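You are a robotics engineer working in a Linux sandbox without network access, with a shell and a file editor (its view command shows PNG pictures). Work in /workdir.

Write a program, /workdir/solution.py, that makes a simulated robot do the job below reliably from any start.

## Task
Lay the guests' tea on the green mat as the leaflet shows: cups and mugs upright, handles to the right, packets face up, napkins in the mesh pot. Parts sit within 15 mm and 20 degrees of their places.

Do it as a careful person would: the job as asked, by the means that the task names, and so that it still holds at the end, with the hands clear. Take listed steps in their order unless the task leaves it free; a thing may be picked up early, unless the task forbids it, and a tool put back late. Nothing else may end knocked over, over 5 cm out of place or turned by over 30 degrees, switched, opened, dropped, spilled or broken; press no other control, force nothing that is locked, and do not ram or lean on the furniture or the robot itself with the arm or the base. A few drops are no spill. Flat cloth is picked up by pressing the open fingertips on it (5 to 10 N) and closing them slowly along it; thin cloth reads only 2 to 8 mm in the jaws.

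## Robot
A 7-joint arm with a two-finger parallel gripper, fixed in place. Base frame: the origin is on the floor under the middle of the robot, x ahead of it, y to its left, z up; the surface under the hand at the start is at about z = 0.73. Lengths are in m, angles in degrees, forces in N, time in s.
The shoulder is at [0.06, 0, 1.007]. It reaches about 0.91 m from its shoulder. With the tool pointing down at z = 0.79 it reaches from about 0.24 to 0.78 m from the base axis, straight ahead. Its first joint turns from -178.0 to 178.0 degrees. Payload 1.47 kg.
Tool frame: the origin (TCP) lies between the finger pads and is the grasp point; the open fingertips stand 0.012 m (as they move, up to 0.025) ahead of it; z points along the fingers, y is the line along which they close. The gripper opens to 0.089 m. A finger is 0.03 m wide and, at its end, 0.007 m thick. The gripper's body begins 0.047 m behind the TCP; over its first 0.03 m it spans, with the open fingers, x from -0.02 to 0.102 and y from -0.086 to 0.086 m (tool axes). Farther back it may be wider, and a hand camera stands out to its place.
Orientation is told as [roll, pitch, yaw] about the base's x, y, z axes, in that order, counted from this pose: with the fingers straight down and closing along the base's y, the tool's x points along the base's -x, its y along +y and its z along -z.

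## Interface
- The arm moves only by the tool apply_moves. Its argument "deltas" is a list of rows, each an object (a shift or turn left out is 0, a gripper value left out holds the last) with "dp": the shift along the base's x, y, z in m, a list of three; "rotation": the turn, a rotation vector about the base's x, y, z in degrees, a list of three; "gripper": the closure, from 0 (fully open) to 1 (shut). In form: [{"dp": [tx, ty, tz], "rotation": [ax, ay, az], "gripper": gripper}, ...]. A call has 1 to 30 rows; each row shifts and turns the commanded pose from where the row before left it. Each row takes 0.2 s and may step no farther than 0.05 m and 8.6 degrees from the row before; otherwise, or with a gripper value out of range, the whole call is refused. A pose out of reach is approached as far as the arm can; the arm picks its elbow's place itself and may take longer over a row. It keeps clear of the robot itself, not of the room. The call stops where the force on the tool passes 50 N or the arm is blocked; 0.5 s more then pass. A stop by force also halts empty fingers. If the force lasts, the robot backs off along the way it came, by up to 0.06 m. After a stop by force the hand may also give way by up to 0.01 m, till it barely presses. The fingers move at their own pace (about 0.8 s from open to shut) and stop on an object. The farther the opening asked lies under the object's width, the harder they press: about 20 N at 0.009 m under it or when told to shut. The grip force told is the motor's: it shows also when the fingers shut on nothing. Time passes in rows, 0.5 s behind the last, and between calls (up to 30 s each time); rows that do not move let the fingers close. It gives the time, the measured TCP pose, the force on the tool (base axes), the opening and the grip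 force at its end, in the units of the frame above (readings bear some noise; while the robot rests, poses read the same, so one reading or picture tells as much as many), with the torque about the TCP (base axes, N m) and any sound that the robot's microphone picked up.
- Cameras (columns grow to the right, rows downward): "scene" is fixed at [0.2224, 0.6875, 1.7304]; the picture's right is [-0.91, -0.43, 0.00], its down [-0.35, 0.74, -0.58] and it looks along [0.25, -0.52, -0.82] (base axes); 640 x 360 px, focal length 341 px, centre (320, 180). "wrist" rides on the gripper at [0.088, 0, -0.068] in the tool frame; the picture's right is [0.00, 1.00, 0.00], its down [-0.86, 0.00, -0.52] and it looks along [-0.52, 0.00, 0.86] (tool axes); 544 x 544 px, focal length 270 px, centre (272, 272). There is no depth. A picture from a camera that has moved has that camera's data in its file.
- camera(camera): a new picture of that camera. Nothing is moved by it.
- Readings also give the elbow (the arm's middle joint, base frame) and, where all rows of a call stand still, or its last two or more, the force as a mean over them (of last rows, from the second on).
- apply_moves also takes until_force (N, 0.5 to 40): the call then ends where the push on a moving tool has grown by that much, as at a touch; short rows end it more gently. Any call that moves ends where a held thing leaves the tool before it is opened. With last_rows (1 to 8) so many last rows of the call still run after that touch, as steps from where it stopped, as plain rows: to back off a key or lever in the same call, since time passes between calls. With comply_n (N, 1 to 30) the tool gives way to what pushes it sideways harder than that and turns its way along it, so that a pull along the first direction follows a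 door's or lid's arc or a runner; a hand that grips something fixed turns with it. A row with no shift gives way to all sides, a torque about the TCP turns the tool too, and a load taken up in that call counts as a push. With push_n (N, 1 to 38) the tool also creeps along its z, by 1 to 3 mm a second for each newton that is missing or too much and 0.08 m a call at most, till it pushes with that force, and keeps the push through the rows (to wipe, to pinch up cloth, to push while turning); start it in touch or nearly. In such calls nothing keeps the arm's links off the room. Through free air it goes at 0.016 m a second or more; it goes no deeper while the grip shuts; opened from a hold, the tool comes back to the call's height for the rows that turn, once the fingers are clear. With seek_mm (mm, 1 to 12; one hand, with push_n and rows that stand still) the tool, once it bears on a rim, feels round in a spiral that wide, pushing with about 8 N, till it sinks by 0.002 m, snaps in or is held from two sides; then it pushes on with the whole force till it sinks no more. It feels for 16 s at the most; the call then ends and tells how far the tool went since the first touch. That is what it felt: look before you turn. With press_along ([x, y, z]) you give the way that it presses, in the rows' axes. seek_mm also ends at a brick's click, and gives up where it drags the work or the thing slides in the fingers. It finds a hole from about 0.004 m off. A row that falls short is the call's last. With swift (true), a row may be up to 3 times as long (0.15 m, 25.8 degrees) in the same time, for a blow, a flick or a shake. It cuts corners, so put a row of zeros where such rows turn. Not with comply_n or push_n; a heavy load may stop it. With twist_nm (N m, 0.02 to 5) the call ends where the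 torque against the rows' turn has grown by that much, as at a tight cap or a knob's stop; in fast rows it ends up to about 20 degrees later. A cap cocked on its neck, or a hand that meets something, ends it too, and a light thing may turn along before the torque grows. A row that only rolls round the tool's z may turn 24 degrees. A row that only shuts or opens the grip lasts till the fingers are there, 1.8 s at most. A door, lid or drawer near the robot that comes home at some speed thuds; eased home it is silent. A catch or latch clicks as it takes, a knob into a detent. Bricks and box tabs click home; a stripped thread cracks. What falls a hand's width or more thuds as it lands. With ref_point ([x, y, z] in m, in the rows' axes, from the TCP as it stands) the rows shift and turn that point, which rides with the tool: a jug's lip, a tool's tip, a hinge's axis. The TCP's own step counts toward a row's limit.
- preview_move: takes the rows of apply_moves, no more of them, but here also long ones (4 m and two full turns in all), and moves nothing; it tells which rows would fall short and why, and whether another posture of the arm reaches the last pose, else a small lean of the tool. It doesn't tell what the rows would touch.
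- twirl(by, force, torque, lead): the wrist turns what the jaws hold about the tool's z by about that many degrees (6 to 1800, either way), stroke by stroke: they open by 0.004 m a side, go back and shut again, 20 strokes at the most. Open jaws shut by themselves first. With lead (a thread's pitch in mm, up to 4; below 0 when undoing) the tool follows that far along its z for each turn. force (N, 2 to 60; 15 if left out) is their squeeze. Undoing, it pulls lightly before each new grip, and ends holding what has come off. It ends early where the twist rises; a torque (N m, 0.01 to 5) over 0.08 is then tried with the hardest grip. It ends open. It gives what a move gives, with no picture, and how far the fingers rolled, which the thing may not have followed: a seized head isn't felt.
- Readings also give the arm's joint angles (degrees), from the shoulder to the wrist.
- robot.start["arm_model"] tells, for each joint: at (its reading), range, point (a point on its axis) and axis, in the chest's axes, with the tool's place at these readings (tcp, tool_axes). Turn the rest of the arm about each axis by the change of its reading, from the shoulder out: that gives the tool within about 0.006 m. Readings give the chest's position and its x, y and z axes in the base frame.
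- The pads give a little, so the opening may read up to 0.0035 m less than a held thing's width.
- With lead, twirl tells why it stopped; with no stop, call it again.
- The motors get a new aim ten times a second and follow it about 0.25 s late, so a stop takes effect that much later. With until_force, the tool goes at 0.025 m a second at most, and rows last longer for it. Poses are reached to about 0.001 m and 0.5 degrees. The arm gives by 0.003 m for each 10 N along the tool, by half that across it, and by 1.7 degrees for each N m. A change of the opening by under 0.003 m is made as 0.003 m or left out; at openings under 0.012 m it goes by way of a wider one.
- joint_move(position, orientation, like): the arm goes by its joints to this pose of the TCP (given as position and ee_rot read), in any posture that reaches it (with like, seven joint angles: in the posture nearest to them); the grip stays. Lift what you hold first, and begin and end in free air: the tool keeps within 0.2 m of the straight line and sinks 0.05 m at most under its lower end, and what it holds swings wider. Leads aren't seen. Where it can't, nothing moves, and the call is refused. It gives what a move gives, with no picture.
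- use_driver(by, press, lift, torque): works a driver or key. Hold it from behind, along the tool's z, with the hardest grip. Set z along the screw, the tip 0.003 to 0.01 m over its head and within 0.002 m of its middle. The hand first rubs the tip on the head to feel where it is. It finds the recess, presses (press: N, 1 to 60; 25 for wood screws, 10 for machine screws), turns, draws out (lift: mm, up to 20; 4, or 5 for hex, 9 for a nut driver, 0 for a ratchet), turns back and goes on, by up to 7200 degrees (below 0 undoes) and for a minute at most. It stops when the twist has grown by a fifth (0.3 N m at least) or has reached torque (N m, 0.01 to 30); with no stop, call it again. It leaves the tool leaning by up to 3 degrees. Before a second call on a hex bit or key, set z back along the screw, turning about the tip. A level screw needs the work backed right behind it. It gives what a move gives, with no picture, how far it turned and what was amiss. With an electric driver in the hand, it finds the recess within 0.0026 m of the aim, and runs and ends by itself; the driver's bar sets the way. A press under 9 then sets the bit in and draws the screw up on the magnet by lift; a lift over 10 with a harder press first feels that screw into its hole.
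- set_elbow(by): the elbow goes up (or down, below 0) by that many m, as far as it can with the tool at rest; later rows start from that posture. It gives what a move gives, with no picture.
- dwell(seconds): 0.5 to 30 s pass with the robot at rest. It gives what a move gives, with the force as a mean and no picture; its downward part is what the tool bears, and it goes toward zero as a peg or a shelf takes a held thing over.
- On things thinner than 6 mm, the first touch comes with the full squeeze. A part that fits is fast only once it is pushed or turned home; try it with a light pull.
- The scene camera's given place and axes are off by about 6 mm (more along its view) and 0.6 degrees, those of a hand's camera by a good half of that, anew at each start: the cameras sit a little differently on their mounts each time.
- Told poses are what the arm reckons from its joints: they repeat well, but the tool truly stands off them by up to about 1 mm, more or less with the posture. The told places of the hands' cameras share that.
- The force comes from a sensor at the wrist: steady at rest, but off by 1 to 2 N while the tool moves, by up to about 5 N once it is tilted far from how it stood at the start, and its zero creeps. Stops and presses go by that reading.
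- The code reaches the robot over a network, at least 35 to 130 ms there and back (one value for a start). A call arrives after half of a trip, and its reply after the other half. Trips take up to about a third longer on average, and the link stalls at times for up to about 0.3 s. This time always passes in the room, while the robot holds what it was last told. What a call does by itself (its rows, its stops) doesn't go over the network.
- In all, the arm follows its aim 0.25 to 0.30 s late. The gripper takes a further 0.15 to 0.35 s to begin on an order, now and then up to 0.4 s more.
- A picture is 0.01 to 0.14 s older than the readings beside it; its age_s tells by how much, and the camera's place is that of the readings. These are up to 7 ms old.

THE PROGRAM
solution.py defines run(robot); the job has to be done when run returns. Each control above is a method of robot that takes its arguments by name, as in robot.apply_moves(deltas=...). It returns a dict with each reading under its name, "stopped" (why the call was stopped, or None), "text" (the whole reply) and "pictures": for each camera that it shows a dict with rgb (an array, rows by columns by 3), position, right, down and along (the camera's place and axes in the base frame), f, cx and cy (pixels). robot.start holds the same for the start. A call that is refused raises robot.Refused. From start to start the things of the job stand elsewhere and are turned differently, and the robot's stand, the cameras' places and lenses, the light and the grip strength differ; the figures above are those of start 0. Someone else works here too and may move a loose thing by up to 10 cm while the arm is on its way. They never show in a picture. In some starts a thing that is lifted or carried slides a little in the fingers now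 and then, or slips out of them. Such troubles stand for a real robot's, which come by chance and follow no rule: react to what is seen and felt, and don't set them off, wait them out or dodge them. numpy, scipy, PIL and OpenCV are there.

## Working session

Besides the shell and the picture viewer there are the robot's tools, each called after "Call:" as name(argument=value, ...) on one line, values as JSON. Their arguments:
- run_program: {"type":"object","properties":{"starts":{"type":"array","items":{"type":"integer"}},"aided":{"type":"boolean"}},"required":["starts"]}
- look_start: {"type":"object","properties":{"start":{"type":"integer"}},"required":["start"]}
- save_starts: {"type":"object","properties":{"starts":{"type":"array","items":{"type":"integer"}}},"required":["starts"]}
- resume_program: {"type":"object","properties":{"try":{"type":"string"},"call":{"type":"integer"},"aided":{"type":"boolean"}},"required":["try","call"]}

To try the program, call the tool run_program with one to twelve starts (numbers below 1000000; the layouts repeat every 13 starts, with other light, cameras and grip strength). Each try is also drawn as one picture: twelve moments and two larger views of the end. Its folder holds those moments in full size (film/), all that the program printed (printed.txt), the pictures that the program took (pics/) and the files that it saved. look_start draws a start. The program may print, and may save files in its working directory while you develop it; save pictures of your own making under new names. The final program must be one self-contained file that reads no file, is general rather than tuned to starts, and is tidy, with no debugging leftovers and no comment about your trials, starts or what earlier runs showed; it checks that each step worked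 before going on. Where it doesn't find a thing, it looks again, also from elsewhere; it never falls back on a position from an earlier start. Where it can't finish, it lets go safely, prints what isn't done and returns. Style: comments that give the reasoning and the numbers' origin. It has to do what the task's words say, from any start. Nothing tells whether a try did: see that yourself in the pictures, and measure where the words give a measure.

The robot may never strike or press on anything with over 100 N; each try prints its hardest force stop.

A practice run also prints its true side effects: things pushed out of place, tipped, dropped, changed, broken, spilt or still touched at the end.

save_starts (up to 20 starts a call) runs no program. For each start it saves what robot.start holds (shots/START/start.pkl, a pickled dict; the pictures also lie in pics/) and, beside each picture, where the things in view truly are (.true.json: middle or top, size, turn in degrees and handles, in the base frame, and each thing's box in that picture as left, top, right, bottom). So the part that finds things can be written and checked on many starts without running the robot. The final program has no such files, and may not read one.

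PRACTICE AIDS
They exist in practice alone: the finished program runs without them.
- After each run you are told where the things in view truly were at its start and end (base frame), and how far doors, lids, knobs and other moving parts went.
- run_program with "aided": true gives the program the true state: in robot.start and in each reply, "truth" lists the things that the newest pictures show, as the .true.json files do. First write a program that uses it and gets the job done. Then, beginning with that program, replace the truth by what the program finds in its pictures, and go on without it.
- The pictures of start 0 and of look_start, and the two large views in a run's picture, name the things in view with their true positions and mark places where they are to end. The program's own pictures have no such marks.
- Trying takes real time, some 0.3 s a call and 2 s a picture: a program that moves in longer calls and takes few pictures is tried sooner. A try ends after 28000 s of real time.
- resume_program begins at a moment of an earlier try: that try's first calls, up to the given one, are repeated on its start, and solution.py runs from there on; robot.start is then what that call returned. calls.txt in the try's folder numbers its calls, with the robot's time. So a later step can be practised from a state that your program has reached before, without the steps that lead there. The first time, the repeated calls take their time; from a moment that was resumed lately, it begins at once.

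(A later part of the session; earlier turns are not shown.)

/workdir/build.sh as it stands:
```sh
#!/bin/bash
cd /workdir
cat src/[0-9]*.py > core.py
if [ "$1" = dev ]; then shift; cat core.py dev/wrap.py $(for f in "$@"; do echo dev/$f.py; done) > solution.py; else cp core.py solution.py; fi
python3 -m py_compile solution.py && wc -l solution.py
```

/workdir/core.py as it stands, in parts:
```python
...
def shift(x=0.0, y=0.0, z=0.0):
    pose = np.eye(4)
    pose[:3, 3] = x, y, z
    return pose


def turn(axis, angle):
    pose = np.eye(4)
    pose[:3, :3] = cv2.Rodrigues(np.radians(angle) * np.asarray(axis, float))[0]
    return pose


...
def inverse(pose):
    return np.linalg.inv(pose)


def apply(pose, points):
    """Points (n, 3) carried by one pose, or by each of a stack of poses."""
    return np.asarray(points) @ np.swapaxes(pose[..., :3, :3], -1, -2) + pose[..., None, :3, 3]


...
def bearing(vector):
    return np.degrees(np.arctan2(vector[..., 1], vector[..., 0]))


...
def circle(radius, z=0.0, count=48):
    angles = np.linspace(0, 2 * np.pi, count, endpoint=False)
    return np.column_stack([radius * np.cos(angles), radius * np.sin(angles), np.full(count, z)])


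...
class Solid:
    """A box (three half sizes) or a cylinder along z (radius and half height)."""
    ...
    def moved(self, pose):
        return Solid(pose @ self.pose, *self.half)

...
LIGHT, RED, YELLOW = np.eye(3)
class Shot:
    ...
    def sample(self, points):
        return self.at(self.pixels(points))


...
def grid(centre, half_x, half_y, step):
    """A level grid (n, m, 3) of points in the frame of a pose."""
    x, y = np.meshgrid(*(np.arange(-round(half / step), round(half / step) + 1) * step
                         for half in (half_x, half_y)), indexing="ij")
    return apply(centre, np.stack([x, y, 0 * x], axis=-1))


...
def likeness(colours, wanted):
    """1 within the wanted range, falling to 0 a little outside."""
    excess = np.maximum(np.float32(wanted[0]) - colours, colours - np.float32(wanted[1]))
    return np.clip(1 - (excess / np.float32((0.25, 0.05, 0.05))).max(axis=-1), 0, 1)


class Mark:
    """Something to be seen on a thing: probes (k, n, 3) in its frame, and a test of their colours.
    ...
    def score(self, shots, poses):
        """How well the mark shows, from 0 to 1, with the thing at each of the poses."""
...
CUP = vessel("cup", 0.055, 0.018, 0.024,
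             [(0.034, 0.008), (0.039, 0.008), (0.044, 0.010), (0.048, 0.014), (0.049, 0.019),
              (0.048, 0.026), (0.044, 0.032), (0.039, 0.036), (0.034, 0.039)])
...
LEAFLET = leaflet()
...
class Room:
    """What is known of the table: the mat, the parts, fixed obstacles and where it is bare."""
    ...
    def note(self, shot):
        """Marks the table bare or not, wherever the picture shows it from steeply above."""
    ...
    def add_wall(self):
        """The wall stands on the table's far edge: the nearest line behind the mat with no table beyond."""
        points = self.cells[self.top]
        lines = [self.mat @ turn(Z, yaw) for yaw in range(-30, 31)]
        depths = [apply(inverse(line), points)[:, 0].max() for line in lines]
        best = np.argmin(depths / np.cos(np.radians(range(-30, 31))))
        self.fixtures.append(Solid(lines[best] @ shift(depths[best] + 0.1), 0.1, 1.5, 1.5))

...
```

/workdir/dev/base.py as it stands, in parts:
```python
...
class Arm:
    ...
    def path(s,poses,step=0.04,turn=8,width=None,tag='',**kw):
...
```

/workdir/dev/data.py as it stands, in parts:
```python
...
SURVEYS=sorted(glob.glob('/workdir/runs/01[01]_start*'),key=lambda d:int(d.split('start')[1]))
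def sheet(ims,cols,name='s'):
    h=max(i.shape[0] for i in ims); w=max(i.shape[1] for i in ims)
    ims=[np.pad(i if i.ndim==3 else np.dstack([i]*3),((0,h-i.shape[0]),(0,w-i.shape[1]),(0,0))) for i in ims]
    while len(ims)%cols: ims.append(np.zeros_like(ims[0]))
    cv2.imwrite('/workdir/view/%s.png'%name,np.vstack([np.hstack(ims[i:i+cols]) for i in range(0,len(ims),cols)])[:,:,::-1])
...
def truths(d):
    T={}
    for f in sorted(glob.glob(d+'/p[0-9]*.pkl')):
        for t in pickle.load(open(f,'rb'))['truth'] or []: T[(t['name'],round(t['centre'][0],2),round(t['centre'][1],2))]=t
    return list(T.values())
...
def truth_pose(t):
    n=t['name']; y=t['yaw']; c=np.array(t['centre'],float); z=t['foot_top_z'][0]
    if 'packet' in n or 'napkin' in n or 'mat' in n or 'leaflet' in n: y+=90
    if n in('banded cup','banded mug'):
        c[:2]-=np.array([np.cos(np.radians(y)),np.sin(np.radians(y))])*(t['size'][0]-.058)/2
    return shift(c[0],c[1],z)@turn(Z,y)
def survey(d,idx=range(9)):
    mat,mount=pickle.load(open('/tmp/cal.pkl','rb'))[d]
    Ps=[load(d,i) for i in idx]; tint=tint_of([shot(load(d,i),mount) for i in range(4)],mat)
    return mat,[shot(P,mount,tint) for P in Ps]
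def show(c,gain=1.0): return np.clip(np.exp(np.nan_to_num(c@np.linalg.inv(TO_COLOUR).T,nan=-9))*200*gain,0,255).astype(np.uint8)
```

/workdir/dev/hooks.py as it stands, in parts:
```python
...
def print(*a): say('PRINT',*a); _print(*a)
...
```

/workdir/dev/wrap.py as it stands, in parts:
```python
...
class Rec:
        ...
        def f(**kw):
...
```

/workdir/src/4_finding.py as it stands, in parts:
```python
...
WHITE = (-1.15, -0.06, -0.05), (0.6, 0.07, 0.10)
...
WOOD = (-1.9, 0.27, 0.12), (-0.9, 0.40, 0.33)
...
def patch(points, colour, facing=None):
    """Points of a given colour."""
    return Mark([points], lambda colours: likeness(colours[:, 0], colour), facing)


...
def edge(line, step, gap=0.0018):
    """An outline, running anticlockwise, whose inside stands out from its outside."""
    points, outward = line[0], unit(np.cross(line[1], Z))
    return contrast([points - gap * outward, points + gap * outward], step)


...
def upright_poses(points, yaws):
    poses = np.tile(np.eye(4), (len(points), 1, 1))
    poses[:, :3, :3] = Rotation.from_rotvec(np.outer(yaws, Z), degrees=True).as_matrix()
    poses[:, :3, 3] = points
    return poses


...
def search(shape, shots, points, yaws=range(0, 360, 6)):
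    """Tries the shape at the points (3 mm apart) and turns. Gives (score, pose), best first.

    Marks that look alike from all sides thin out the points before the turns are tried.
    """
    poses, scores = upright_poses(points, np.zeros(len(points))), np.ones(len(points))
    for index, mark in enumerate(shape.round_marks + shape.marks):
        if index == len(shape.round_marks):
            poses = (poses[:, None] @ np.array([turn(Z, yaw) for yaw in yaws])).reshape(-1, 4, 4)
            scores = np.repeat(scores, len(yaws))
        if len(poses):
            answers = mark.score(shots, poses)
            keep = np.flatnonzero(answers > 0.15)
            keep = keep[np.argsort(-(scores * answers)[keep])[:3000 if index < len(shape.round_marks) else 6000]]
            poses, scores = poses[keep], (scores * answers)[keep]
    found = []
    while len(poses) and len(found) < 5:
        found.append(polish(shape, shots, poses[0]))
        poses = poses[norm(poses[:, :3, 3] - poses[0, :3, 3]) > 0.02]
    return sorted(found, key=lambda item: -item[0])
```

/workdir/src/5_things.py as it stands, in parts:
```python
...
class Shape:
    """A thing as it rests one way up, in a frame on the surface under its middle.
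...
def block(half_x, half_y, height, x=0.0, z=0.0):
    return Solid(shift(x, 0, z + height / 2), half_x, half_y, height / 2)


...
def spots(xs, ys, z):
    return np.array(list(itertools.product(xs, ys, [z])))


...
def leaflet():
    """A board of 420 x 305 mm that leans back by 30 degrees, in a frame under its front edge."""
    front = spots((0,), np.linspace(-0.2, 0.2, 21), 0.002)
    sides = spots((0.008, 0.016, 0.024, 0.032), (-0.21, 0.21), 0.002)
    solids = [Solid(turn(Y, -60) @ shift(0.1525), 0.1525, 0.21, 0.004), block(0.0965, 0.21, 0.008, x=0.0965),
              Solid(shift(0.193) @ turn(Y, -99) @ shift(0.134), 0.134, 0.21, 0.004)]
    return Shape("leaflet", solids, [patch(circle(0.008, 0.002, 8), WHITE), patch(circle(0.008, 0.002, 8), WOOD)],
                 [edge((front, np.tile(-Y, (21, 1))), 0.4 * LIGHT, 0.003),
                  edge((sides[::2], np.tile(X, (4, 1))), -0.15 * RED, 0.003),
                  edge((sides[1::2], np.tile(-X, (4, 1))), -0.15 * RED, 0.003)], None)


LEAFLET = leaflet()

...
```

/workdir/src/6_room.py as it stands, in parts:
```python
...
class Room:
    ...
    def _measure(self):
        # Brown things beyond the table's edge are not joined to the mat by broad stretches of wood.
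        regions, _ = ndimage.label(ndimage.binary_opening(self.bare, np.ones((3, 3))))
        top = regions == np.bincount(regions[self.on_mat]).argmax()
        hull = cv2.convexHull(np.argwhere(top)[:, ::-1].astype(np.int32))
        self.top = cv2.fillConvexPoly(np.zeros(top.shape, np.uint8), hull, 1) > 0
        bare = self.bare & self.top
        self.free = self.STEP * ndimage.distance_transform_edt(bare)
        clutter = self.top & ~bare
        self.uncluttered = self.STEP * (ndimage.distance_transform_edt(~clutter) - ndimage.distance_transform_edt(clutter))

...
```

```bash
        self.touch(shift(z=-0.002 if grips.slanted else -0.012) @ goal, 3)
        self.arm.grip(grips.release)
        self.held = None

    def move(self, part, grips, targets, extra=0.0):
        """Takes the part to the best of the targets. False if there is no way to."""
        plan = self.planner.transfer(part, grips, np.array(targets), extra) if len(targets) else None
        if plan is None:
            return False
        hand, target = plan
        self.fetch(part, grips, hand)
        self.deliver(target)
        part.pose = target
        # A cup is tipped twice. In between, the open jaws stay round it so that it cannot roll off.
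        while part.shape.tipping and grips is part.shape.tipping[0]:
            _, quarter, part.shape = part.shape.tipping
            part.pose = part.pose @ inverse(quarter)
            if part.shape.tipping:
                grips, quarter, _ = part.shape.tipping
                self.drive(blend(self.arm.aim, part.pose @ grips.hands[0]))
                self.seize(part, grips, grips.hands[0])
                target = part.pose @ turn(Z, 180) @ quarter
                self.deliver(target)
                part.pose = target
        self.drive(blend(self.arm.aim, grips.backed(self.arm.aim, 0.06)))
        return True

    def stations(self, part):
        """Free places and headings where a cup can be tipped, with their costs."""
        points, costs = self.planner.free_spots(part, 0.05, False)
        yaws = bearing(self.room.mat[:, 0]) + np.arange(0, 360, 30)
        poses = upright_poses(np.repeat(points, len(yaws), axis=0), np.tile(yaws, len(points)))
        costs = np.repeat(costs, len(yaws))
        grips, quarter, _ = part.shapes[1].tipping
        for hand in (grips.hands[0], quarter @ grips.hands[0]):
            costs = costs + self.planner.strain(poses @ hand, grips.opening, part, grips)
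        best = [index for index in np.argsort(costs)[:20] if np.isfinite(costs[index])]
        return poses[best], costs[best]

    def park(self, part):
        """Puts the part down where it is out of the way and easy to get at."""
        points, costs = self.planner.free_spots(part, norm(part.shape.balls[:, :2]).max() + 0.01, True)
        yaws = np.arange(0, 360, 45)
        poses = upright_poses(np.repeat(points, len(yaws), axis=0), np.tile(yaws, len(points)))
        return self.move(part, part.shape.grips, poses, np.repeat(costs, len(yaws)))

    def advance(self, part):
        """Makes the next move that the part needs. False if none is possible."""
        shape, final = part.shape, part.shapes[0]
        targets = [part.target() @ turn(Z, yaw) for yaw in range(0, 360, final.period)]
        if shape is final:
            return self.move(part, shape.grips, targets) or self.park(part)
        grips, quarter, _ = shape.tipping
        if part.shapes is NAPKINS:
            # Either end may come up: first the one toward the robot is tried.
            for _ in range(2):
                if self.move(part, grips, [target @ quarter for target in targets]):
                    return True
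                part.pose = part.pose @ turn(Z, 180)
            return self.park(part)
        stations, costs = self.stations(part)
        return self.move(part, grips, stations @ quarter, costs) or self.move(part, shape.grips, stations, costs)

    def in_the_way(self, part):
        """A later part that lies on the part's place or too near it for the fingers, or None."""
        later = self.room.parts[self.room.parts.index(part) + 1:]
        outline = apply(part.target(), part.shapes[0].balls[:, :3])
        for other in later:
            if other.pose is not None and not other.within(*PASSABLE):
                points = apply(other.pose, other.shape.balls[:, :3])
                if min([solid.distance(outline).min() for solid in other.solids()]
                       + [solid.moved(part.target()).distance(points).min() for solid in part.shapes[0].solids]) < 0.018:
                    return other
        return None

    def recover(self):
        """After a mishap: puts back what the jaws still hold, and draws the hand up."""
        arm = self.arm
        if self.held:
            part, grips, hand = self.held
            if grips.holds(arm.width):
                try:
                    self.deliver(part.pose)
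                except Mishap:
                    self.touch(shift(z=self.room.table - arm.aim[2, 3]) @ arm.aim, 3)
            else:
                below = arm.pose @ inverse(hand)
                part.pose = shift(*below[:2, 3], self.room.table) @ turn(Z, bearing(below[:, 0]))
            arm.grip(grips.release)
            self.held = None
            arm.go(grips.backed(arm.aim, 0.06), 6)

    def lay(self, part):
        """Looks at the part and moves it, until it is seen in its place."""
        for attempt in range(10):
            try:
                obstacle = self.in_the_way(part)
                if obstacle is not None:
                    self.look(obstacle)
                    if self.in_the_way(part) is obstacle and self.park(obstacle):
                        self.look(obstacle)
                        continue
                self.look(part)
                if part.within(*(GOOD if attempt < 6 else PASSABLE)):
                    return
                if not self.advance(part):
                    raise Mishap("no grip on it can be reached")
            except Mishap as mishap:
                print(f"{part.name}: {mishap}; looking again")
                self.recover()

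    def finish(self):
        self.survey()
        for part in self.room.parts:
            if part.pose is not None:
                self.lay(part)
        self.arm.grip(OPEN)
        self.view(self.room.mat[:3, 3], 0.4)
        for part in self.room.parts:
            if part.pose is None or not part.within(*PASSABLE):
                print(f"Not done: the {part.name} is not in its place.")


def run(robot):
    Job(robot).finish()
EOF
python3 - <<'EOF'
s=open('/workdir/src/2_arm.py').read()
s=s.replace('''    def change_posture(self, pose):''','''    def raise_elbow(self):
        """Undoes the elbow's sideways drift, which the plans do not foresee."""
        self._read(self.robot.set_elbow(by=0.3))
        self.aim = self.pose

    def change_posture(self, pose):''')
open('/workdir/src/2_arm.py','w').write(s)
EOF
cat > dev/hooks.py <<'EOF'
_print=print
def print(*a): say('PRINT',*a); _print(*a)
_NAMES={'mug':'banded mug','cup':'banded cup','saucer':'banded saucer','spoon':'brass spoon','pot':'small mesh pot','napkins':'napkin bundle'}
def _true(job,part,near=None):
    n=_NAMES.get(part.name,part.name.replace(' packet',' snack packet')); near=part.pose[:3,3] if near is None else near
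    c=[t for t in job.robot.truth or [] if t['name']==n]
    return min(c,key=lambda t:norm(np.array(t['centre'])[:2]-near[:2])) if c else None
def _cmp(job,part):
    t=_true(job,part)
    if t is None: return ''
    y=t['yaw']+(90 if 'packet' in part.name or 'napkin' in part.name else 0); c=np.array(t['centre'],float)
    if part.name in('cup','mug') and t['tilt']%180<20: c[:2]-=np.array([np.cos(np.radians(y)),np.sin(np.radians(y))])*(t['size'][0]-.058)/2
    k=360/part.shape.period
    return 'ERR %s dyaw %.0f tilt %s foot %.3f'%(np.round(1000*(part.pose[:2,3]-c[:2]),1),wrap(k*(bearing(part.pose[:,0])-y))/k if k<3 else 0,t['tilt'],t['foot_top_z'][0])
def _uv(job,p): q=inverse(job.room.mat)@p; return '(%.3f %.3f %.3f %.0f)'%(*q[:3,3],bearing(q[:,0]))
def _hook(cls,name,before=None,after=None):
    if not hasattr(cls,name): return
    f=getattr(cls,name)
    def g(s,*a,**k):
        if before: before(s,*a,**k)
        t=_time.process_time(); r=f(s,*a,**k); _T[name]=_T.get(name,0)+_time.process_time()-t
        if after: after(s,r,*a,**k)
        return r
    setattr(cls,name,g)
_T={}
def _tag(t): return lambda s,*a,**k:setattr(s.robot,'tag',t+(' '+a[0].name if a and isinstance(a[0],Part) else ''))
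_hook(Job,'survey',_tag('survey'),lambda s,r:[say('FOUND',p.name,p.pose is not None and (_uv(s,p.pose),p.shapes.index(p.shape))) for p in s.room.parts]+[say('FIX',[_uv(s,f.pose) for f in s.room.fixtures[2:]])])
_hook(Job,'look',_tag('look'),lambda s,r,p,*a,**k:say('LOOK',p.name,p.shapes.index(p.shape),_uv(s,p.pose),_cmp(s,p)))
_hook(Job,'finds',None,lambda s,r,p,*a,**k:s.robot.tag!='survey' and say('  finds',[(round(float(x[0]),2),p.shapes.index(x[1]),_uv(s,x[2])) for x in r][:4]))
_hook(Job,'fetch',lambda s,p,g,h:(_tag('fetch')(s,p),say('FETCH',p.name,np.round(h[:3,3],3),'yaw %.0f lean %.0f'%(yaw_of(h),np.degrees(np.arccos(-h[2,2]))))))
_hook(Job,'deliver',lambda s,t,*a,**k:say('DELIVER',_uv(s,t)))
for _n in('strain','route','views','transfer','free_spots'): _hook(Planner,_n)
_hook(Room,'note')
_touch=Job.touch
def _t(s,goal,force):
    if s.held and DEV_PICS: s.robot.tag='held '+s.held[0].name; s.robot.note=dict(hand=s.held[2],shape=s.held[0].shapes.index(s.held[0].shape)); s.picture()
    return _touch(s,goal,force)
Job.touch=_t
def _sz(s,p,g,h):
    if DEV_PICS: s.robot.tag='at '+p.name; s.robot.note=dict(hand=h,shape=p.shapes.index(p.shape)); s.picture()
_hook(Job,'seize',_sz)
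_shoot=Job.picture
def _p(s): s.robot.cal=(s.room.mat if s.room else None,s.mounting,s.tint); return _shoot(s)
Job.picture=_p
DEV_PICS=True
_run=run
def run(robot):
    R=Rec(robot)
    try: _run(R)
    except Exception: say(_tb.format_exc()); _print(_tb.format_exc()[-600:])
    say('CPU',{k:round(v,1) for k,v in _T.items()},round(_time.process_time()))
EOF
sed -i "s/call=s.calls,tag=s.tag)/call=s.calls,tag=s.tag,cal=s.cal,note=s.note)/; s/s.tag='';/s.tag=''; s.cal=s.note=None;/" dev/wrap.py
./build.sh dev hooks && sed -i "s/^SH={'orange.*/SH={'orange snack packet':PACKETS['orange'][0],'blue snack packet':PACKETS['blue'][0],'purple snack packet':PACKETS['purple'][0],'brass spoon':SPOON[0],'napkin bundle':NAPKINS[1],'banded saucer':SAUCER[0],'small mesh pot':POT[0],'banded mug':MUG[1],'banded cup':CUP[1]}/" dev/t1.py && cat > /tmp/a.py <<'EOF'
import sys,time,warnings; sys.path.insert(0,'/workdir/dev'); warnings.simplefilter('ignore')
from data import *
np.set_printoptions(precision=3,suppress=True,linewidth=200)
for d in SURVEYS:
    mat,S=survey(d,[0,4,5,6,7,8]); T=truths(d); room=Room(mat); t0=time.time()
    F=search(LEAFLET,S,room.cells.reshape(-1,3),bearing(mat[:,0])+np.arange(-45,46,1.5)); t1=time.time()
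    p=truth_pose([t for t in T if 'tea setting' in t['name']][0])@shift(-.0965); e=inverse(p)@F[0][1]
    room.fixtures+=[s.moved(F[0][1]) for s in LEAFLET.solids]
    for s in S: room.note(s)
    room.add_wall(); w=inverse(mat)@room.fixtures[-1].pose
    print(d[-2:],np.array([f[0] for f in F]),e[:2,3],'%.1f'%bearing(e[:,0]),'wall',w[:2,3],'%.0f'%bearing(w[:,0]),'t %.1f %.1f'%(t1-t0,time.time()-t1))
EOF
python3 /tmp/a.py; python3 dev/t1.py mug cup spoon
```

```text
1464 solution.py
16 banded cup MISSED [0.3307979 0.4020989 0.734    ]
brass spoon score [0.84 0.85 0.88] mean [-0.12 -0.21  0.54] max [9.42 4.65 2.38] t 0.4 
    false [(0.6, '24', 4, [0.33, 0.75]), (0.56, '18', 5, [0.17, 0.21]), (0.55, '15', 5, [0.14, 0.1])]
banded mug score [0.92 0.94 0.96] mean [-0.57  0.19  0.6 ] max [1.75 2.53 3.  ] t 1.4 
    false [(0.84, '15', 4, [0.23, 0.22]), (0.84, '14', 4, [0.26, 0.18]), (0.82, '24', 4, [0.25, 0.19])]
banded cup score [0.9  0.91 0.93] mean [0.08 0.52 0.73] max [1.34 2.51 4.  ] t 1.3 
    false [(0.86, '24', 3, [0.4, -0.16]), (0.86, '22', 3, [0.4, -0.16]), (0.86, '20', 3, [0.24, 0.16])]Traceback (most recent call last):
  File "/tmp/a.py", line 7, in <module>
    p=truth_pose([t for t in T if 'tea setting' in t['name']][0])@shift(-.0965); e=inverse(p)@F[0][1]
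                                                                                              ~^^^
IndexError: list index out of range
```

```bash
cd /workdir && cat > /tmp/a.py <<'EOF'
import sys,time,warnings; sys.path.insert(0,'/workdir/dev'); warnings.simplefilter('ignore')
from data import *
np.set_printoptions(precision=2,suppress=True,linewidth=200)
ims=[]
for d in SURVEYS[:6]:
    mat,S=survey(d,[0,4,5,6,7,8]); T=truths(d)
    p=truth_pose([t for t in T if 'tea setting' in t['name']][0])@shift(-.0965)
    print(d[-2:],[np.array([m.score([s],p[None])[0] for m in LEAFLET.round_marks+LEAFLET.marks]) for s in S])
    if len(ims)<6:
      for s in S:
        im=np.ascontiguousarray(show(s.sample(grid(p,.04,.26,.0006)),1.3)[::-1,::-1]); h,w=im.shape[:2]; im[h//2,::6]=(255,0,0); im[::6,[w//2-350,w//2+350]]=(255,0,0); ims.append(im)
    if d.endswith('16'):
        for t in T:
            if t['name']=='banded cup': print(t['centre'],[np.array([m.score([s],truth_pose(t)[None])[0] for m in CUP[1].round_marks+CUP[1].marks]) for s in S[-1:]])
sheet(ims,2)
EOF
python3 /tmp/a.py
```

```text
13 [array([0.38, 0.56, 0.99, 0.03, 0.01]), array([0.  , 0.  , 0.7 , 0.95, 0.  ]), array([0.62, 0.12, 0.48, 0.92, 0.  ]), array([0.62, 0.3 , 0.75, 0.  , 0.  ]), array([0.  , 0.  , 0.14, 0.  , 0.92]), array([0.  , 0.  , 0.43, 0.  , 0.72])]
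14 [array([0.38, 0.53, 0.95, 0.03, 0.  ]), array([0.  , 0.  , 0.66, 0.97, 0.  ]), array([0.62, 0.38, 0.59, 0.94, 0.  ]), array([0.6 , 0.38, 0.95, 0.02, 0.01]), array([0.51, 0.38, 0.96, 0.23, 0.95]), array([0., 0., 0., 0., 0.])]
15 [array([0.38, 0.62, 0.83, 0.19, 0.01]), array([0.  , 0.  , 0.56, 0.96, 0.  ]), array([0.62, 0.38, 0.32, 0.94, 0.  ]), array([0.62, 0.38, 0.78, 0.01, 0.01]), array([0.  , 0.  , 0.34, 0.  , 0.95]), array([0.  , 0.  , 0.62, 0.  , 0.74])]
16 [array([0.38, 0.62, 0.98, 0.02, 0.02]), array([0.  , 0.  , 0.57, 0.96, 0.  ]), array([0.  , 0.  , 0.27, 0.8 , 0.  ]), array([0.62, 0.38, 0.77, 0.01, 0.02]), array([0.  , 0.  , 0.17, 0.  , 0.92]), array([0.  , 0.  , 0.63, 0.  , 0.76])]
[0.32, 0.4, 0.762] [array([1.  , 0.64, 1.  , 1.  , 1.  ])]
[0.327, 0.308, 0.762] [array([1.  , 0.72, 1.  , 1.  , 0.99])]
17 [array([0.38, 0.61, 0.88, 0.06, 0.01]), array([0.19, 0.19, 0.7 , 0.93, 0.  ]), array([0.87, 0.  , 0.16, 0.88, 0.  ]), array([0.62, 0.23, 0.55, 0.  , 0.01]), array([0.  , 0.  , 0.2 , 0.  , 0.85]), array([0.  , 0.  , 0.13, 0.  , 0.93])]
18 [array([0.38, 0.62, 0.65, 0.1 , 0.  ]), array([0.  , 0.  , 0.67, 0.96, 0.  ]), array([0.83, 0.04, 0.33, 0.88, 0.  ]), array([0.61, 0.38, 0.92, 0.01, 0.  ]), array([0.56, 0.  , 0.9 , 0.23, 0.9 ]), array([0.  , 0.  , 0.02, 0.  , 0.  ])]
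```

View /workdir/view/s.png

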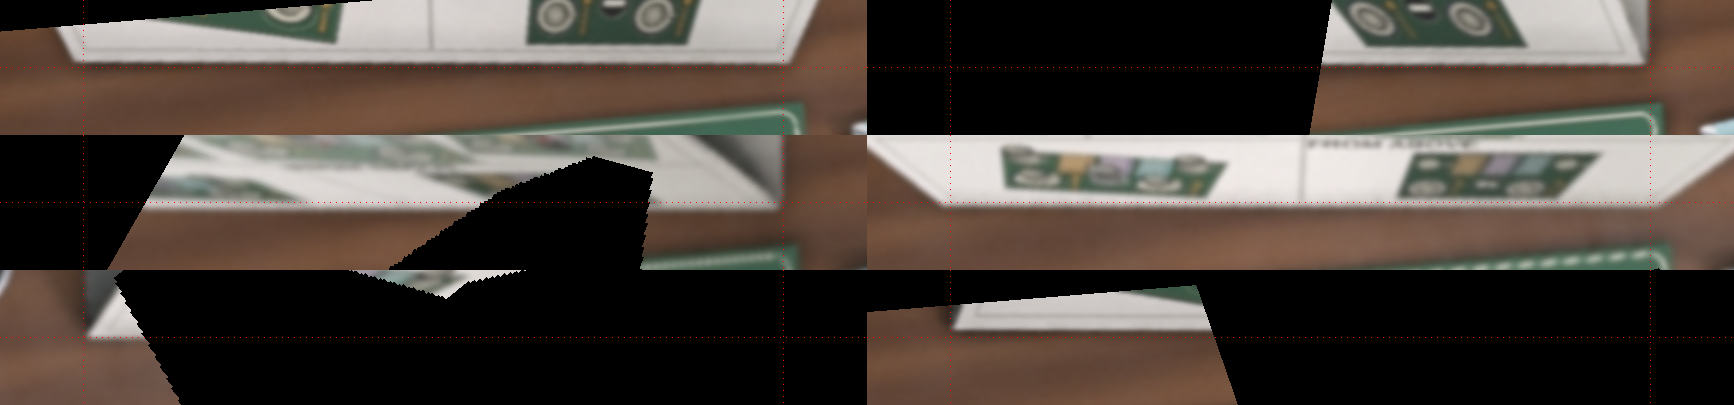

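```bash
cd /workdir && python3 - <<'EOF'
s=open('src/4_finding.py').read()
a=s.index("    poses, scores = upright_poses(points"); b=s.index("    found = []")
s=s[:a]+'''    def sift(poses, scores, marks):
        for mark in marks:
            if len(poses):
                answers = mark.score(shots, poses)
                poses, scores = poses[answers > 0.15], (scores * answers)[answers > 0.15]
        best = np.argsort(-scores)[:1500]
        return poses[best], scores[best]

    poses, scores = sift(upright_poses(points, np.zeros(len(points))), np.ones(len(points)), shape.round_marks)
    if shape.marks:
        turns = np.array([turn(Z, yaw) for yaw in yaws])
        poses, _ = sift((poses[:, None] @ turns).reshape(-1, 4, 4), np.repeat(scores, len(turns)), shape.marks)
'''+s[b:]
s=s.replace("len(found) < 5","len(found) < 6")
open('src/4_finding.py','w').write(s)
s=open('src/5_things.py').read()
a=s.index("    front = spots((0,), np.linspace(-0.2"); b=s.index("LEAFLET = leaflet()")
s=s[:a]+'''    board = shift(z=0.006) @ turn(Y, -60)
    front = apply(board, spots((0,), np.linspace(-0.2, 0.2, 21), 0))
    sides = [(apply(board, spots(np.linspace(0.005, 0.1, 10), (0.21 * side,), 0)), np.tile(-side * X, (10, 1)))
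             for side in (-1, 1)]
    solids = [Solid(board @ shift(0.15, 0, -0.003), 0.1525, 0.21, 0.004), block(0.0965, 0.21, 0.008, x=0.0965),
              Solid(shift(0.193) @ turn(Y, -99) @ shift(0.134), 0.134, 0.21, 0.004)]
    return Shape("leaflet", solids, [patch(circle(0.008, 0.006, 8), colour) for colour in (WHITE, WOOD)],
                 [edge((front, np.tile(-Y, (21, 1))), 0.4 * LIGHT, 0.003)]
                 + [edge(side, 0.25 * LIGHT, 0.003) for side in sides], None)


'''+s[b:]
open('src/5_things.py','w').write(s)
EOF
./build.sh dev hooks; cat > dev/t2.py <<'EOF'
import sys,time,warnings; sys.path.insert(0,'/workdir/dev'); warnings.simplefilter('ignore')
from data import *
np.set_printoptions(precision=3,suppress=True,linewidth=200)
for d in SURVEYS:
    mat,S=survey(d,[0,4,5,6,7,8]); T=truths(d); room=Room(mat); t0=time.time()
    F=search(LEAFLET,S,room.cells.reshape(-1,3),bearing(mat[:,0])+np.arange(-45,46,1.5)); t1=time.time()
    if not F: print('none'); continue
    p=truth_pose([t for t in T if 'tea setting' in t['name']][0])@shift(-.0965); e=inverse(p)@F[0][1]
    room.fixtures+=[s.moved(F[0][1]) for s in LEAFLET.solids]
    for s in S: room.note(s)
    room.add_wall(); w=inverse(mat)@room.fixtures[-1].pose
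    print(d[-2:],np.array([f[0] for f in F]),e[:2,3],'%.1f'%bearing(e[:,0]),'wall',w[:2,3],'%.0f'%bearing(w[:,0]),'t %.1f %.1f'%(t1-t0,time.time()-t1))
EOF
python3 dev/t2.py
```

```text
1467 solution.py
13 [0.39  0.372 0.324 0.312 0.309 0.3  ] [-0.397  0.419] 22.3 wall [ 0.399 -0.23 ] -30 t 4.3 0.9
14 [0.433 0.413 0.403 0.4   0.389 0.38 ] [-0.394  0.424] 31.2 wall [ 0.532 -0.065] -7 t 4.1 0.9
15 [0.372 0.362 0.355 0.344 0.331 0.324] [ 0.205 -0.142] -25.4 wall [ 0.533 -0.065] -7 t 3.9 0.6
16 [0.375 0.353 0.331 0.33  0.329 0.323] [ 0.111 -0.34 ] -19.4 wall [ 0.462 -0.186] -22 t 3.7 0.9
17 [0.385 0.354 0.35  0.329] [ 0.1   -0.363] 4.8 wall [ 0.494 -0.151] -17 t 3.9 0.9
18 [0.396 0.367 0.364 0.358 0.348 0.344] [-0.421  0.429] 24.3 wall [ 0.534 -0.066] -7 t 4.1 0.6
19 [0.353 0.352 0.33  0.317 0.314 0.304] [0.081 0.223] 30.9 wall [ 0.534 -0.066] -7 t 3.7 0.7
20 [0.402 0.361 0.348 0.341 0.333 0.317] [ 0.137 -0.336] -14.2 wall [ 0.493 -0.141] -16 t 4.4 0.8
21 [0.465 0.375 0.362 0.356 0.345 0.332] [-0.396 -0.32 ] 18.1 wall [ 0.534 -0.066] -7 t 4.2 0.8
22 [0.436 0.394 0.367 0.363 0.361 0.349] [0.045 0.239] 42.3 wall [ 0.533 -0.065] -7 t 4.0 0.7
23 [0.414 0.407 0.364 0.357 0.356 0.344] [-0.39   0.434] 14.8 wall [ 0.533 -0.065] -7 t 3.6 0.6
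24 [0.381 0.374 0.362 0.35  0.349 0.342] [-0.296  0.446] -38.2 wall [ 0.534 -0.066] -7 t 3.8 0.7
25 [0.732 0.392 0.385 0.362 0.362 0.36 ] [-0.002  0.001] 0.4 wall [ 0.533 -0.065] -7 t 3.8 0.7
```

```bash
cd /workdir && python3 - <<'EOF'
s=open('src/5_things.py').read()
s=s.replace('''    return Shape("leaflet", solids, [patch(circle(0.008, 0.006, 8), colour) for colour in (WHITE, WOOD)],
''','''    round_edge = circle(0.008, 0.006, 8)
    paper_on_wood = Mark([round_edge, round_edge * (-1, -1, 1)],
                         lambda colours: likeness(colours[:, 0], WHITE) * likeness(colours[:, 1], WOOD))
    return Shape("leaflet", solids, [paper_on_wood],
''')
open('src/5_things.py','w').write(s)
EOF
./build.sh dev hooks; python3 dev/t2.py
```

```text
1470 solution.py
13 [0.774 0.446 0.414 0.404 0.403 0.389] [-0.001 -0.001] 0.2 wall [ 0.366 -0.211] -30 t 5.6 1.3
14 [0.79  0.437 0.434 0.42  0.413 0.384] [-0.001 -0.001] 0.5 wall [ 0.532 -0.065] -7 t 5.0 0.6
15 [0.77  0.499 0.401 0.4   0.394 0.391] [-0.001 -0.   ] 0.5 wall [ 0.533 -0.065] -7 t 4.8 0.8
16 [0.783 0.434 0.422 0.404 0.379 0.353] [-0.001 -0.002] 0.1 wall [ 0.533 -0.065] -7 t 4.9 0.7
17 [0.743 0.404 0.389 0.378 0.367 0.354] [-0.001  0.001] 0.3 wall [ 0.534 -0.066] -7 t 5.3 0.7
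18 [0.771 0.419 0.412 0.389 0.374 0.352] [-0.  0.] 0.7 wall [ 0.534 -0.066] -7 t 4.6 0.6
19 [0.727 0.426 0.4   0.387 0.384 0.365] [0.    0.001] -0.3 wall [ 0.534 -0.066] -7 t 4.9 0.6
20 [0.769 0.405 0.396 0.388 0.376 0.341] [-0.001  0.   ] 0.4 wall [ 0.533 -0.065] -7 t 4.9 0.6
21 [0.75  0.495 0.447 0.423 0.4   0.389] [ 0. -0.] 0.5 wall [ 0.534 -0.066] -7 t 4.6 0.6
22 [0.781 0.428 0.425 0.415 0.414 0.384] [-0.001 -0.001] -0.1 wall [ 0.534 -0.066] -7 t 5.1 0.7
23 [0.775 0.413 0.407 0.4   0.377 0.358] [-0.001  0.   ] 0.5 wall [ 0.533 -0.065] -7 t 4.7 0.6
24 [0.77  0.446 0.381 0.373 0.364 0.353] [-0. -0.] 0.8 wall [ 0.534 -0.066] -7 t 4.4 0.5
25 [0.778 0.425 0.418 0.393 0.384 0.374] [-0.001  0.   ] 0.4 wall [ 0.533 -0.065] -7 t 4.2 0.5
```

```bash
cd /workdir && cat > /tmp/a.py <<'EOF'
import sys,time,warnings; sys.path.insert(0,'/workdir/dev'); warnings.simplefilter('ignore')
from data import *
ims=[]
for d in SURVEYS[:6]:
    mat,S=survey(d,[0,4,5,6,7,8]); T=truths(d); room=Room(mat)
    p=truth_pose([t for t in T if 'tea setting' in t['name']][0])@shift(-.0965)
    room.fixtures+=[s.moved(p) for s in LEAFLET.solids]
    for s in S: room.note(s)
    ims.append(np.dstack([room.bare*200,room.top*120,room.bare*0])[::-1,::-1].astype(np.uint8))
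sheet(ims,3)
EOF
python3 /tmp/a.py
```

```text
(no output)
```

View /workdir/view/s.png

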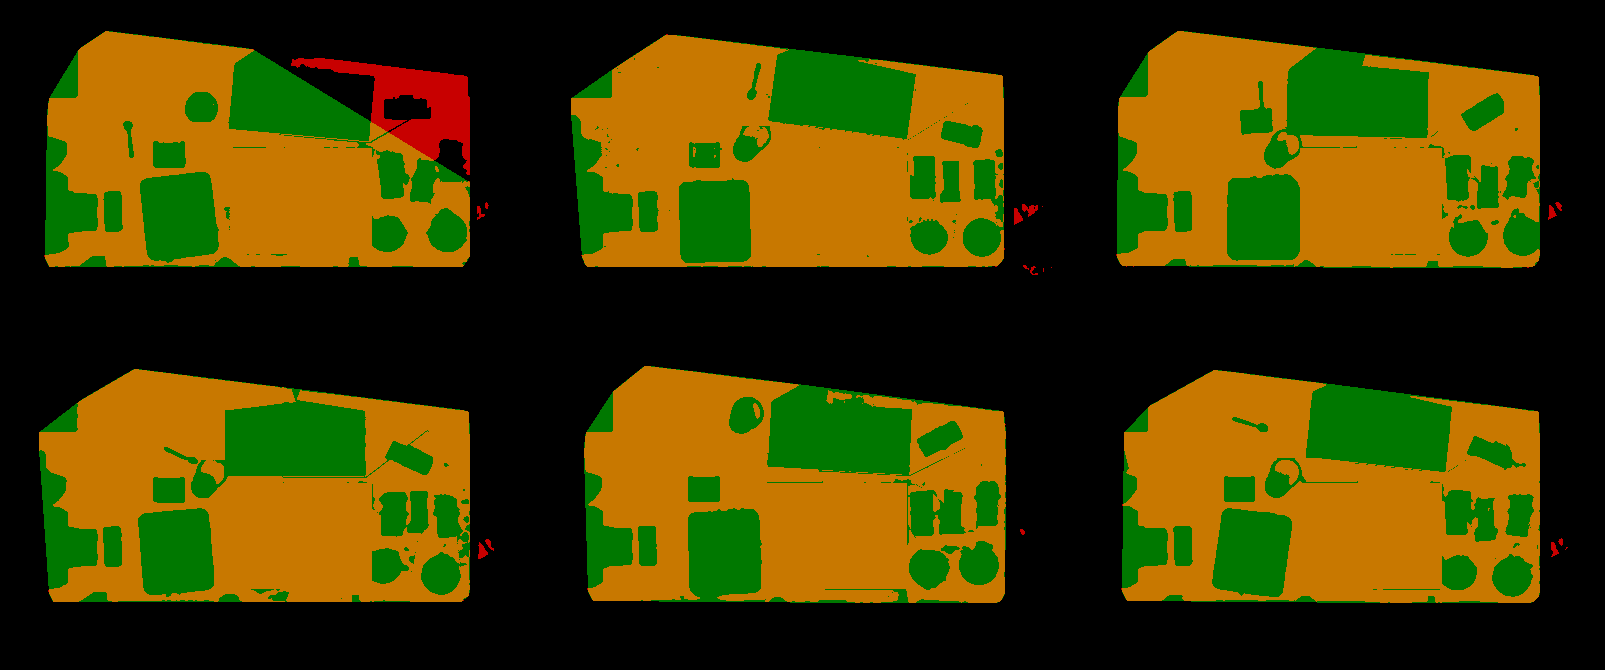

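```bash
cd /workdir && python3 - <<'EOF'
s=open('src/6_room.py').read()
s=s.replace('''        # Brown things beyond the table's edge are not joined to the mat by broad stretches of wood.
        regions, _ = ndimage.label(ndimage.binary_opening(self.bare, np.ones((3, 3))))
        top = regions == np.bincount(regions[self.on_mat]).argmax()
''','''        # Specks are glare. Brown patches of under 100 cm2 may be things beyond the table's edge.
        bare = ndimage.binary_closing(self.bare, np.ones((3, 3)))
        regions, _ = ndimage.label(ndimage.binary_opening(bare, np.ones((3, 3))))
        top = (regions > 0) & (np.bincount(regions.ravel())[regions] * self.STEP ** 2 > 0.01)
''').replace("        bare = self.bare & self.top\n","        bare &= self.top\n")
open('src/6_room.py','w').write(s)
EOF
./build.sh dev hooks; python3 dev/t2.py | head -2
```

```text
1471 solution.py
13 [0.774 0.446 0.414 0.404 0.403 0.389] [-0.001 -0.001] 0.2 wall [ 0.532 -0.065] -7 t 4.3 0.5
14 [0.79  0.437 0.434 0.42  0.413 0.384] [-0.001 -0.001] 0.5 wall [ 0.532 -0.065] -7 t 4.3 0.5
```

Call:
run_program(starts=[16], aided=true)

```text
start 16: the program crashed; ended at 2 s after 1 calls; force stops 0; side effects: none; picture: runs/012_start16/film.png
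truly, at the start (base frame, m): banded saucer middle [0.345, -0.268, 0.74], turned -121.0 degrees; banded cup middle [0.32, 0.4, 0.762], turned -169.0 degrees; banded mug middle [0.427, 0.408, 0.77], turned -169.0 degrees; brass spoon middle [0.666, 0.346, 0.733], turned -115.0 degrees; banded saucer middle [0.314, -0.433, 0.74], turned 41.0 degrees; banded cup middle [0.327, 0.308, 0.762], turned -178.0 degrees; banded mug middle [0.434, 0.317, 0.77], turned -178.0 degrees; brass spoon middle [0.499, 0.116, 0.737], turned -126.0 degrees; orange snack packet middle [0.506, -0.366, 0.741], turned -88.0 degrees; purple snack packet middle [0.483, -0.451, 0.741], turned -84.0 degrees; blue snack packet middle [0.499, -0.289, 0.741], turned -89.0 degrees; small mesh pot middle [0.573, 0.278, 0.774], turned -176.0 degrees; napkin bundle middle [0.662, -0.337, 0.739], turned -26.0 degrees; green tea mat middle [0.427, -0.015, 0.732], turned -90.0 degrees; cup tray middle [0.381, 0.359, 0.738], turned -85.0 degrees; tea setting leaflet middle [0.702, 0.003, 0.863], turned -90.0 degrees
truly, at the end (base frame, m): banded saucer middle [0.345, -0.268, 0.74], turned -121.0 degrees; banded cup middle [0.32, 0.4, 0.762], turned -169.0 degrees; banded mug middle [0.427, 0.408, 0.77], turned -169.0 degrees; brass spoon middle [0.666, 0.346, 0.733], turned -115.0 degrees; banded saucer middle [0.314, -0.433, 0.74], turned 41.0 degrees; banded cup middle [0.327, 0.308, 0.762], turned -178.0 degrees; banded mug middle [0.434, 0.317, 0.77], turned -178.0 degrees; brass spoon middle [0.499, 0.116, 0.737], turned -126.0 degrees; orange snack packet middle [0.506, -0.366, 0.741], turned -88.0 degrees; purple snack packet middle [0.483, -0.451, 0.741], turned -84.0 degrees; blue snack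 packet middle [0.499, -0.289, 0.741], turned -89.0 degrees; small mesh pot middle [0.573, 0.278, 0.774], turned -176.0 degrees; napkin bundle middle [0.662, -0.337, 0.739], turned -26.0 degrees; tea setting leaflet middle [0.702, 0.003, 0.863], turned -90.0 degrees; green tea mat middle [0.427, -0.015, 0.732], turned -90.0 degrees; cup tray middle [0.381, 0.359, 0.738], turned -85.0 degrees
 "solution.py", line 1387, in finish
    self.survey()
    ~~~~~~~~~~~^^
  File "solution.py", line 1441, in g
    t=_time.process_time(); r=f(s,*a,**k); _T[name]=_T.get(name,0)+_time.process_time()-t
                              ~^^^^^^^^^^
  File "solution.py", line 1141, in survey
    shots = [self.set_up()]
             ~~~~~~~~~~~^^
  File "solution.py", line 1088, in set_up
    arm.go(shift(z=max(0, height + 0.35 - arm.pose[2, 3])) @ arm.pose)
    ~~~~~~^^^^^^^^^^^^^^^^^^^^^^^^^^^^^^^^^^^^^^^^^^^^^^^^^^^^^^^^^^^^
  File "solution.py", line 323, in go
    return self.follow(blend(self.aim, pose), touch)
           ~~~~~~~~~~~^^^^^^^^^^^^^^^^^^^^^^^^^^^^^^
  File "solution.py", line 313, in follow
    stopped = self._read(self.robot.apply_moves(deltas=rows, **options))
                         ~~~~~~~~~~~~~~~~~~~~~~^^^^^^^^^^^^^^^^^^^^^^^^
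  File "solution.py", line 1418, in f
    say('  #%d %s n%d%s t%.0f p%s F%s w%.4f/%.0f q%s %s'%(s.calls,name[:5],len(d),' g' if d and 'gripper' in d[0] else ' u' if 'until_force' in kw else '',r['t'],r['position'],r['wrist_force'],r['grip_width'],r['grasp_force'],np.round(r['joint angles']).astype(int).tolist(),(r['stopped'] or '')[:110]),{k:v for k,v in r.items() if 'sound' in k or 'hear' in k} or '')
    ~~~^^^^^^^^^^^^^^^^^^^^^^^^^^^^^^^^^^^^^^^^^^^^^^^^^^^^^^^^^^^^^^^^^^^^^^^^^^^^^^^^^^^^^^^^^^^^^^^^^^^^^^^^^^^^^^^^^^^^^^^^^^^^^^^^^^^^^^^^^^^^^^^^^^^^^^^^^^^^^^^^^^^^^^^^^^^^^^^^^^^^^^^^^^^^^^^^^^^^^^^^^^^^^^^^^^^^^^^^^^^^^^^^^^^^^^^^^^^^^^^^^^^^^^^^^^^^^^^^^^^^^^^^^^^^^^^^^^^^^^^^^^^^^^^^^^^^^^^^^^^^^^^^^^^^^^^^^^^^^^^^^^^^^^^^^^^^^^^^^^^^^^^^^^^^^^^^^^^^^^^^
  File "solution.py", line 1405, in say
    def say(*a): print(*a,file=_L,flush=True)
                 ~~~~~^^^^^^^^^^^^^^^^^^^^^^^
TypeError: print() got an unexpected keyword argument 'file'

During handling of the above exception, another exception occurred:

Traceback (most recent call last):
  File "solution.py", line 1470, in run
    except Exception: say(_tb.format_exc()); _print(_tb.format_exc()[-600:])
                      ~~~^^^^^^^^^^^^^^^^^^
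  File "solution.py", line 1405, in say
    def say(*a): print(*a,file=_L,flush=True)
                 ~~~~~^^^^^^^^^^^^^^^^^^^^^^^
TypeError: print() got an unexpected keyword argument 'file'
```

```bash
cd /workdir && sed -i "s/^def say(\*a): print(\*a,file=_L,flush=True)/def say(*a): _L.write(' '.join(map(str,a))+'\\\\n'); _L.flush()/" dev/wrap.py && ./build.sh dev hooks
```

```text
1471 solution.py
```

Call:
run_program(starts=[16], aided=true)

```text
start 16: the program ran to its end; ended at 37 s after 17 calls; force stops 0; side effects: none; picture: runs/013_start16/film.png
truly, at the start (base frame, m): banded saucer middle [0.345, -0.268, 0.74], turned -121.0 degrees; banded cup middle [0.32, 0.4, 0.762], turned -169.0 degrees; banded mug middle [0.427, 0.408, 0.77], turned -169.0 degrees; brass spoon middle [0.666, 0.346, 0.733], turned -115.0 degrees; banded saucer middle [0.314, -0.433, 0.74], turned 41.0 degrees; banded cup middle [0.327, 0.308, 0.762], turned -178.0 degrees; banded mug middle [0.434, 0.317, 0.77], turned -178.0 degrees; brass spoon middle [0.499, 0.116, 0.737], turned -126.0 degrees; orange snack packet middle [0.506, -0.366, 0.741], turned -88.0 degrees; purple snack packet middle [0.483, -0.451, 0.741], turned -84.0 degrees; blue snack packet middle [0.499, -0.289, 0.741], turned -89.0 degrees; small mesh pot middle [0.573, 0.278, 0.774], turned -176.0 degrees; napkin bundle middle [0.662, -0.337, 0.739], turned -26.0 degrees; green tea mat middle [0.427, -0.015, 0.732], turned -90.0 degrees; cup tray middle [0.381, 0.359, 0.738], turned -85.0 degrees; tea setting leaflet middle [0.702, 0.003, 0.863], turned -90.0 degrees
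truly, at the end (base frame, m): banded saucer middle [0.345, -0.268, 0.74], turned -121.0 degrees; banded saucer middle [0.314, -0.433, 0.74], turned 41.0 degrees; banded mug middle [0.434, 0.317, 0.77], turned -178.0 degrees; orange snack packet middle [0.506, -0.366, 0.741], turned -88.0 degrees; purple snack packet middle [0.483, -0.451, 0.741], turned -84.0 degrees; blue snack packet middle [0.499, -0.289, 0.741], turned -89.0 degrees; small mesh pot middle [0.573, 0.278, 0.774], turned -176.0 degrees; napkin bundle middle [0.662, -0.337, 0.739], turned -26.0 degrees; tea setting leaflet middle [0.702, 0.003, 0.863], turned -90.0 degrees
~~~~^^
  File "solution.py", line 1441, in g
    t=_time.process_time(); r=f(s,*a,**k); _T[name]=_T.get(name,0)+_time.process_time()-t
                              ~^^^^^^^^^^
  File "solution.py", line 1142, in survey
    shots += self.sweep([(0, -0.36), (0.3, -0.36), (0.28, 0), (0.3, 0.4), (0, 0.4)])
             ~~~~~~~~~~^^^^^^^^^^^^^^^^^^^^^^^^^^^^^^^^^^^^^^^^^^^^^^^^^^^^^^^^^^^^^
  File "solution.py", line 1134, in sweep
    self.travel(hand)
    ~~~~~~~~~~~^^^^^^
  File "solution.py", line 1225, in travel
    raise Mishap("there is no free way")
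<run_path>.Mishap: there is no free way
```

```bash
cd /workdir && cat > dev/l.sh <<'EOF'
#!/bin/bash
# l.sh [run-prefix] [pattern]: compact log
d=$(ls -d /workdir/runs/$1* | tail -1)
sed -E "s/np.float64//g; s/, /,/g" $d/log.txt | grep -E "${2:-.}" | cut -c1-${3:-190}
EOF
dev/l.sh 013 '#'
```

```text
  #1 apply n3 t2 p[0.4601,0.1762,1.0844] F[0.0,-0.1,-0.3] w0.0890/0 q[100,-22,-63,106,-20,85,-140]  
  #2 joint n0 t5 p[0.3543,-0.0152,1.0445] F[0.1,0.2,-0.2] w0.0890/0 q[-3,-52,0,149,1,66,-3]  
  #3 pic 0 survey
  #4 apply n18 t10 p[0.4138,0.0014,0.9257] F[0.3,0.1,-0.1] w0.0890/0 q[16,-18,-10,142,-14,59,-67]  
  #5 pic 1 survey
  #6 apply n18 t14 p[0.3454,-0.0149,0.9148] F[0.2,0.6,0.1] w0.0890/0 q[-3,-50,-1,170,0,44,-4]  
  #7 pic 2 survey
  #8 apply n18 t20 p[0.3869,0.1183,0.8702] F[0.4,-1.5,-0.5] w0.0890/0 q[26,1,15,137,-37,70,142]  
  #9 pic 3 survey
  #10 apply n12 t23 p[0.3865,0.118,1.0452] F[0.3,-1.2,-0.6] w0.0890/0 q[26,-13,16,122,-31,93,125]  
  #11 apply n30 t30 p[0.3837,-0.3136,1.0449] F[0.5,0.2,-0.3] w0.0890/0 q[29,-40,-56,125,-42,67,34]  
  #12 apply n2 t31 p[0.3838,-0.329,1.0451] F[0.4,0.1,-0.2] w0.0890/0 q[31,-40,-60,123,-42,68,31]  
  #13 pic 4 survey
  #14 apply n1 t32 p[0.3837,-0.3289,1.045] F[0.3,0.1,-0.3] w0.0890/0 q[31,-40,-60,123,-42,68,31]  
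  #15 apply n22 t37 p[0.671,-0.3428,1.0449] F[0.5,0.1,-0.3] w0.0890/0 q[119,-49,-116,58,-48,79,18]  
  #16 pic 5 survey
  #17 apply n1 t38 p[0.671,-0.3426,1.0447] F[0.4,0.2,-0.4] w0.0890/0 q[119,-49,-116,58,-48,79,18]  
```

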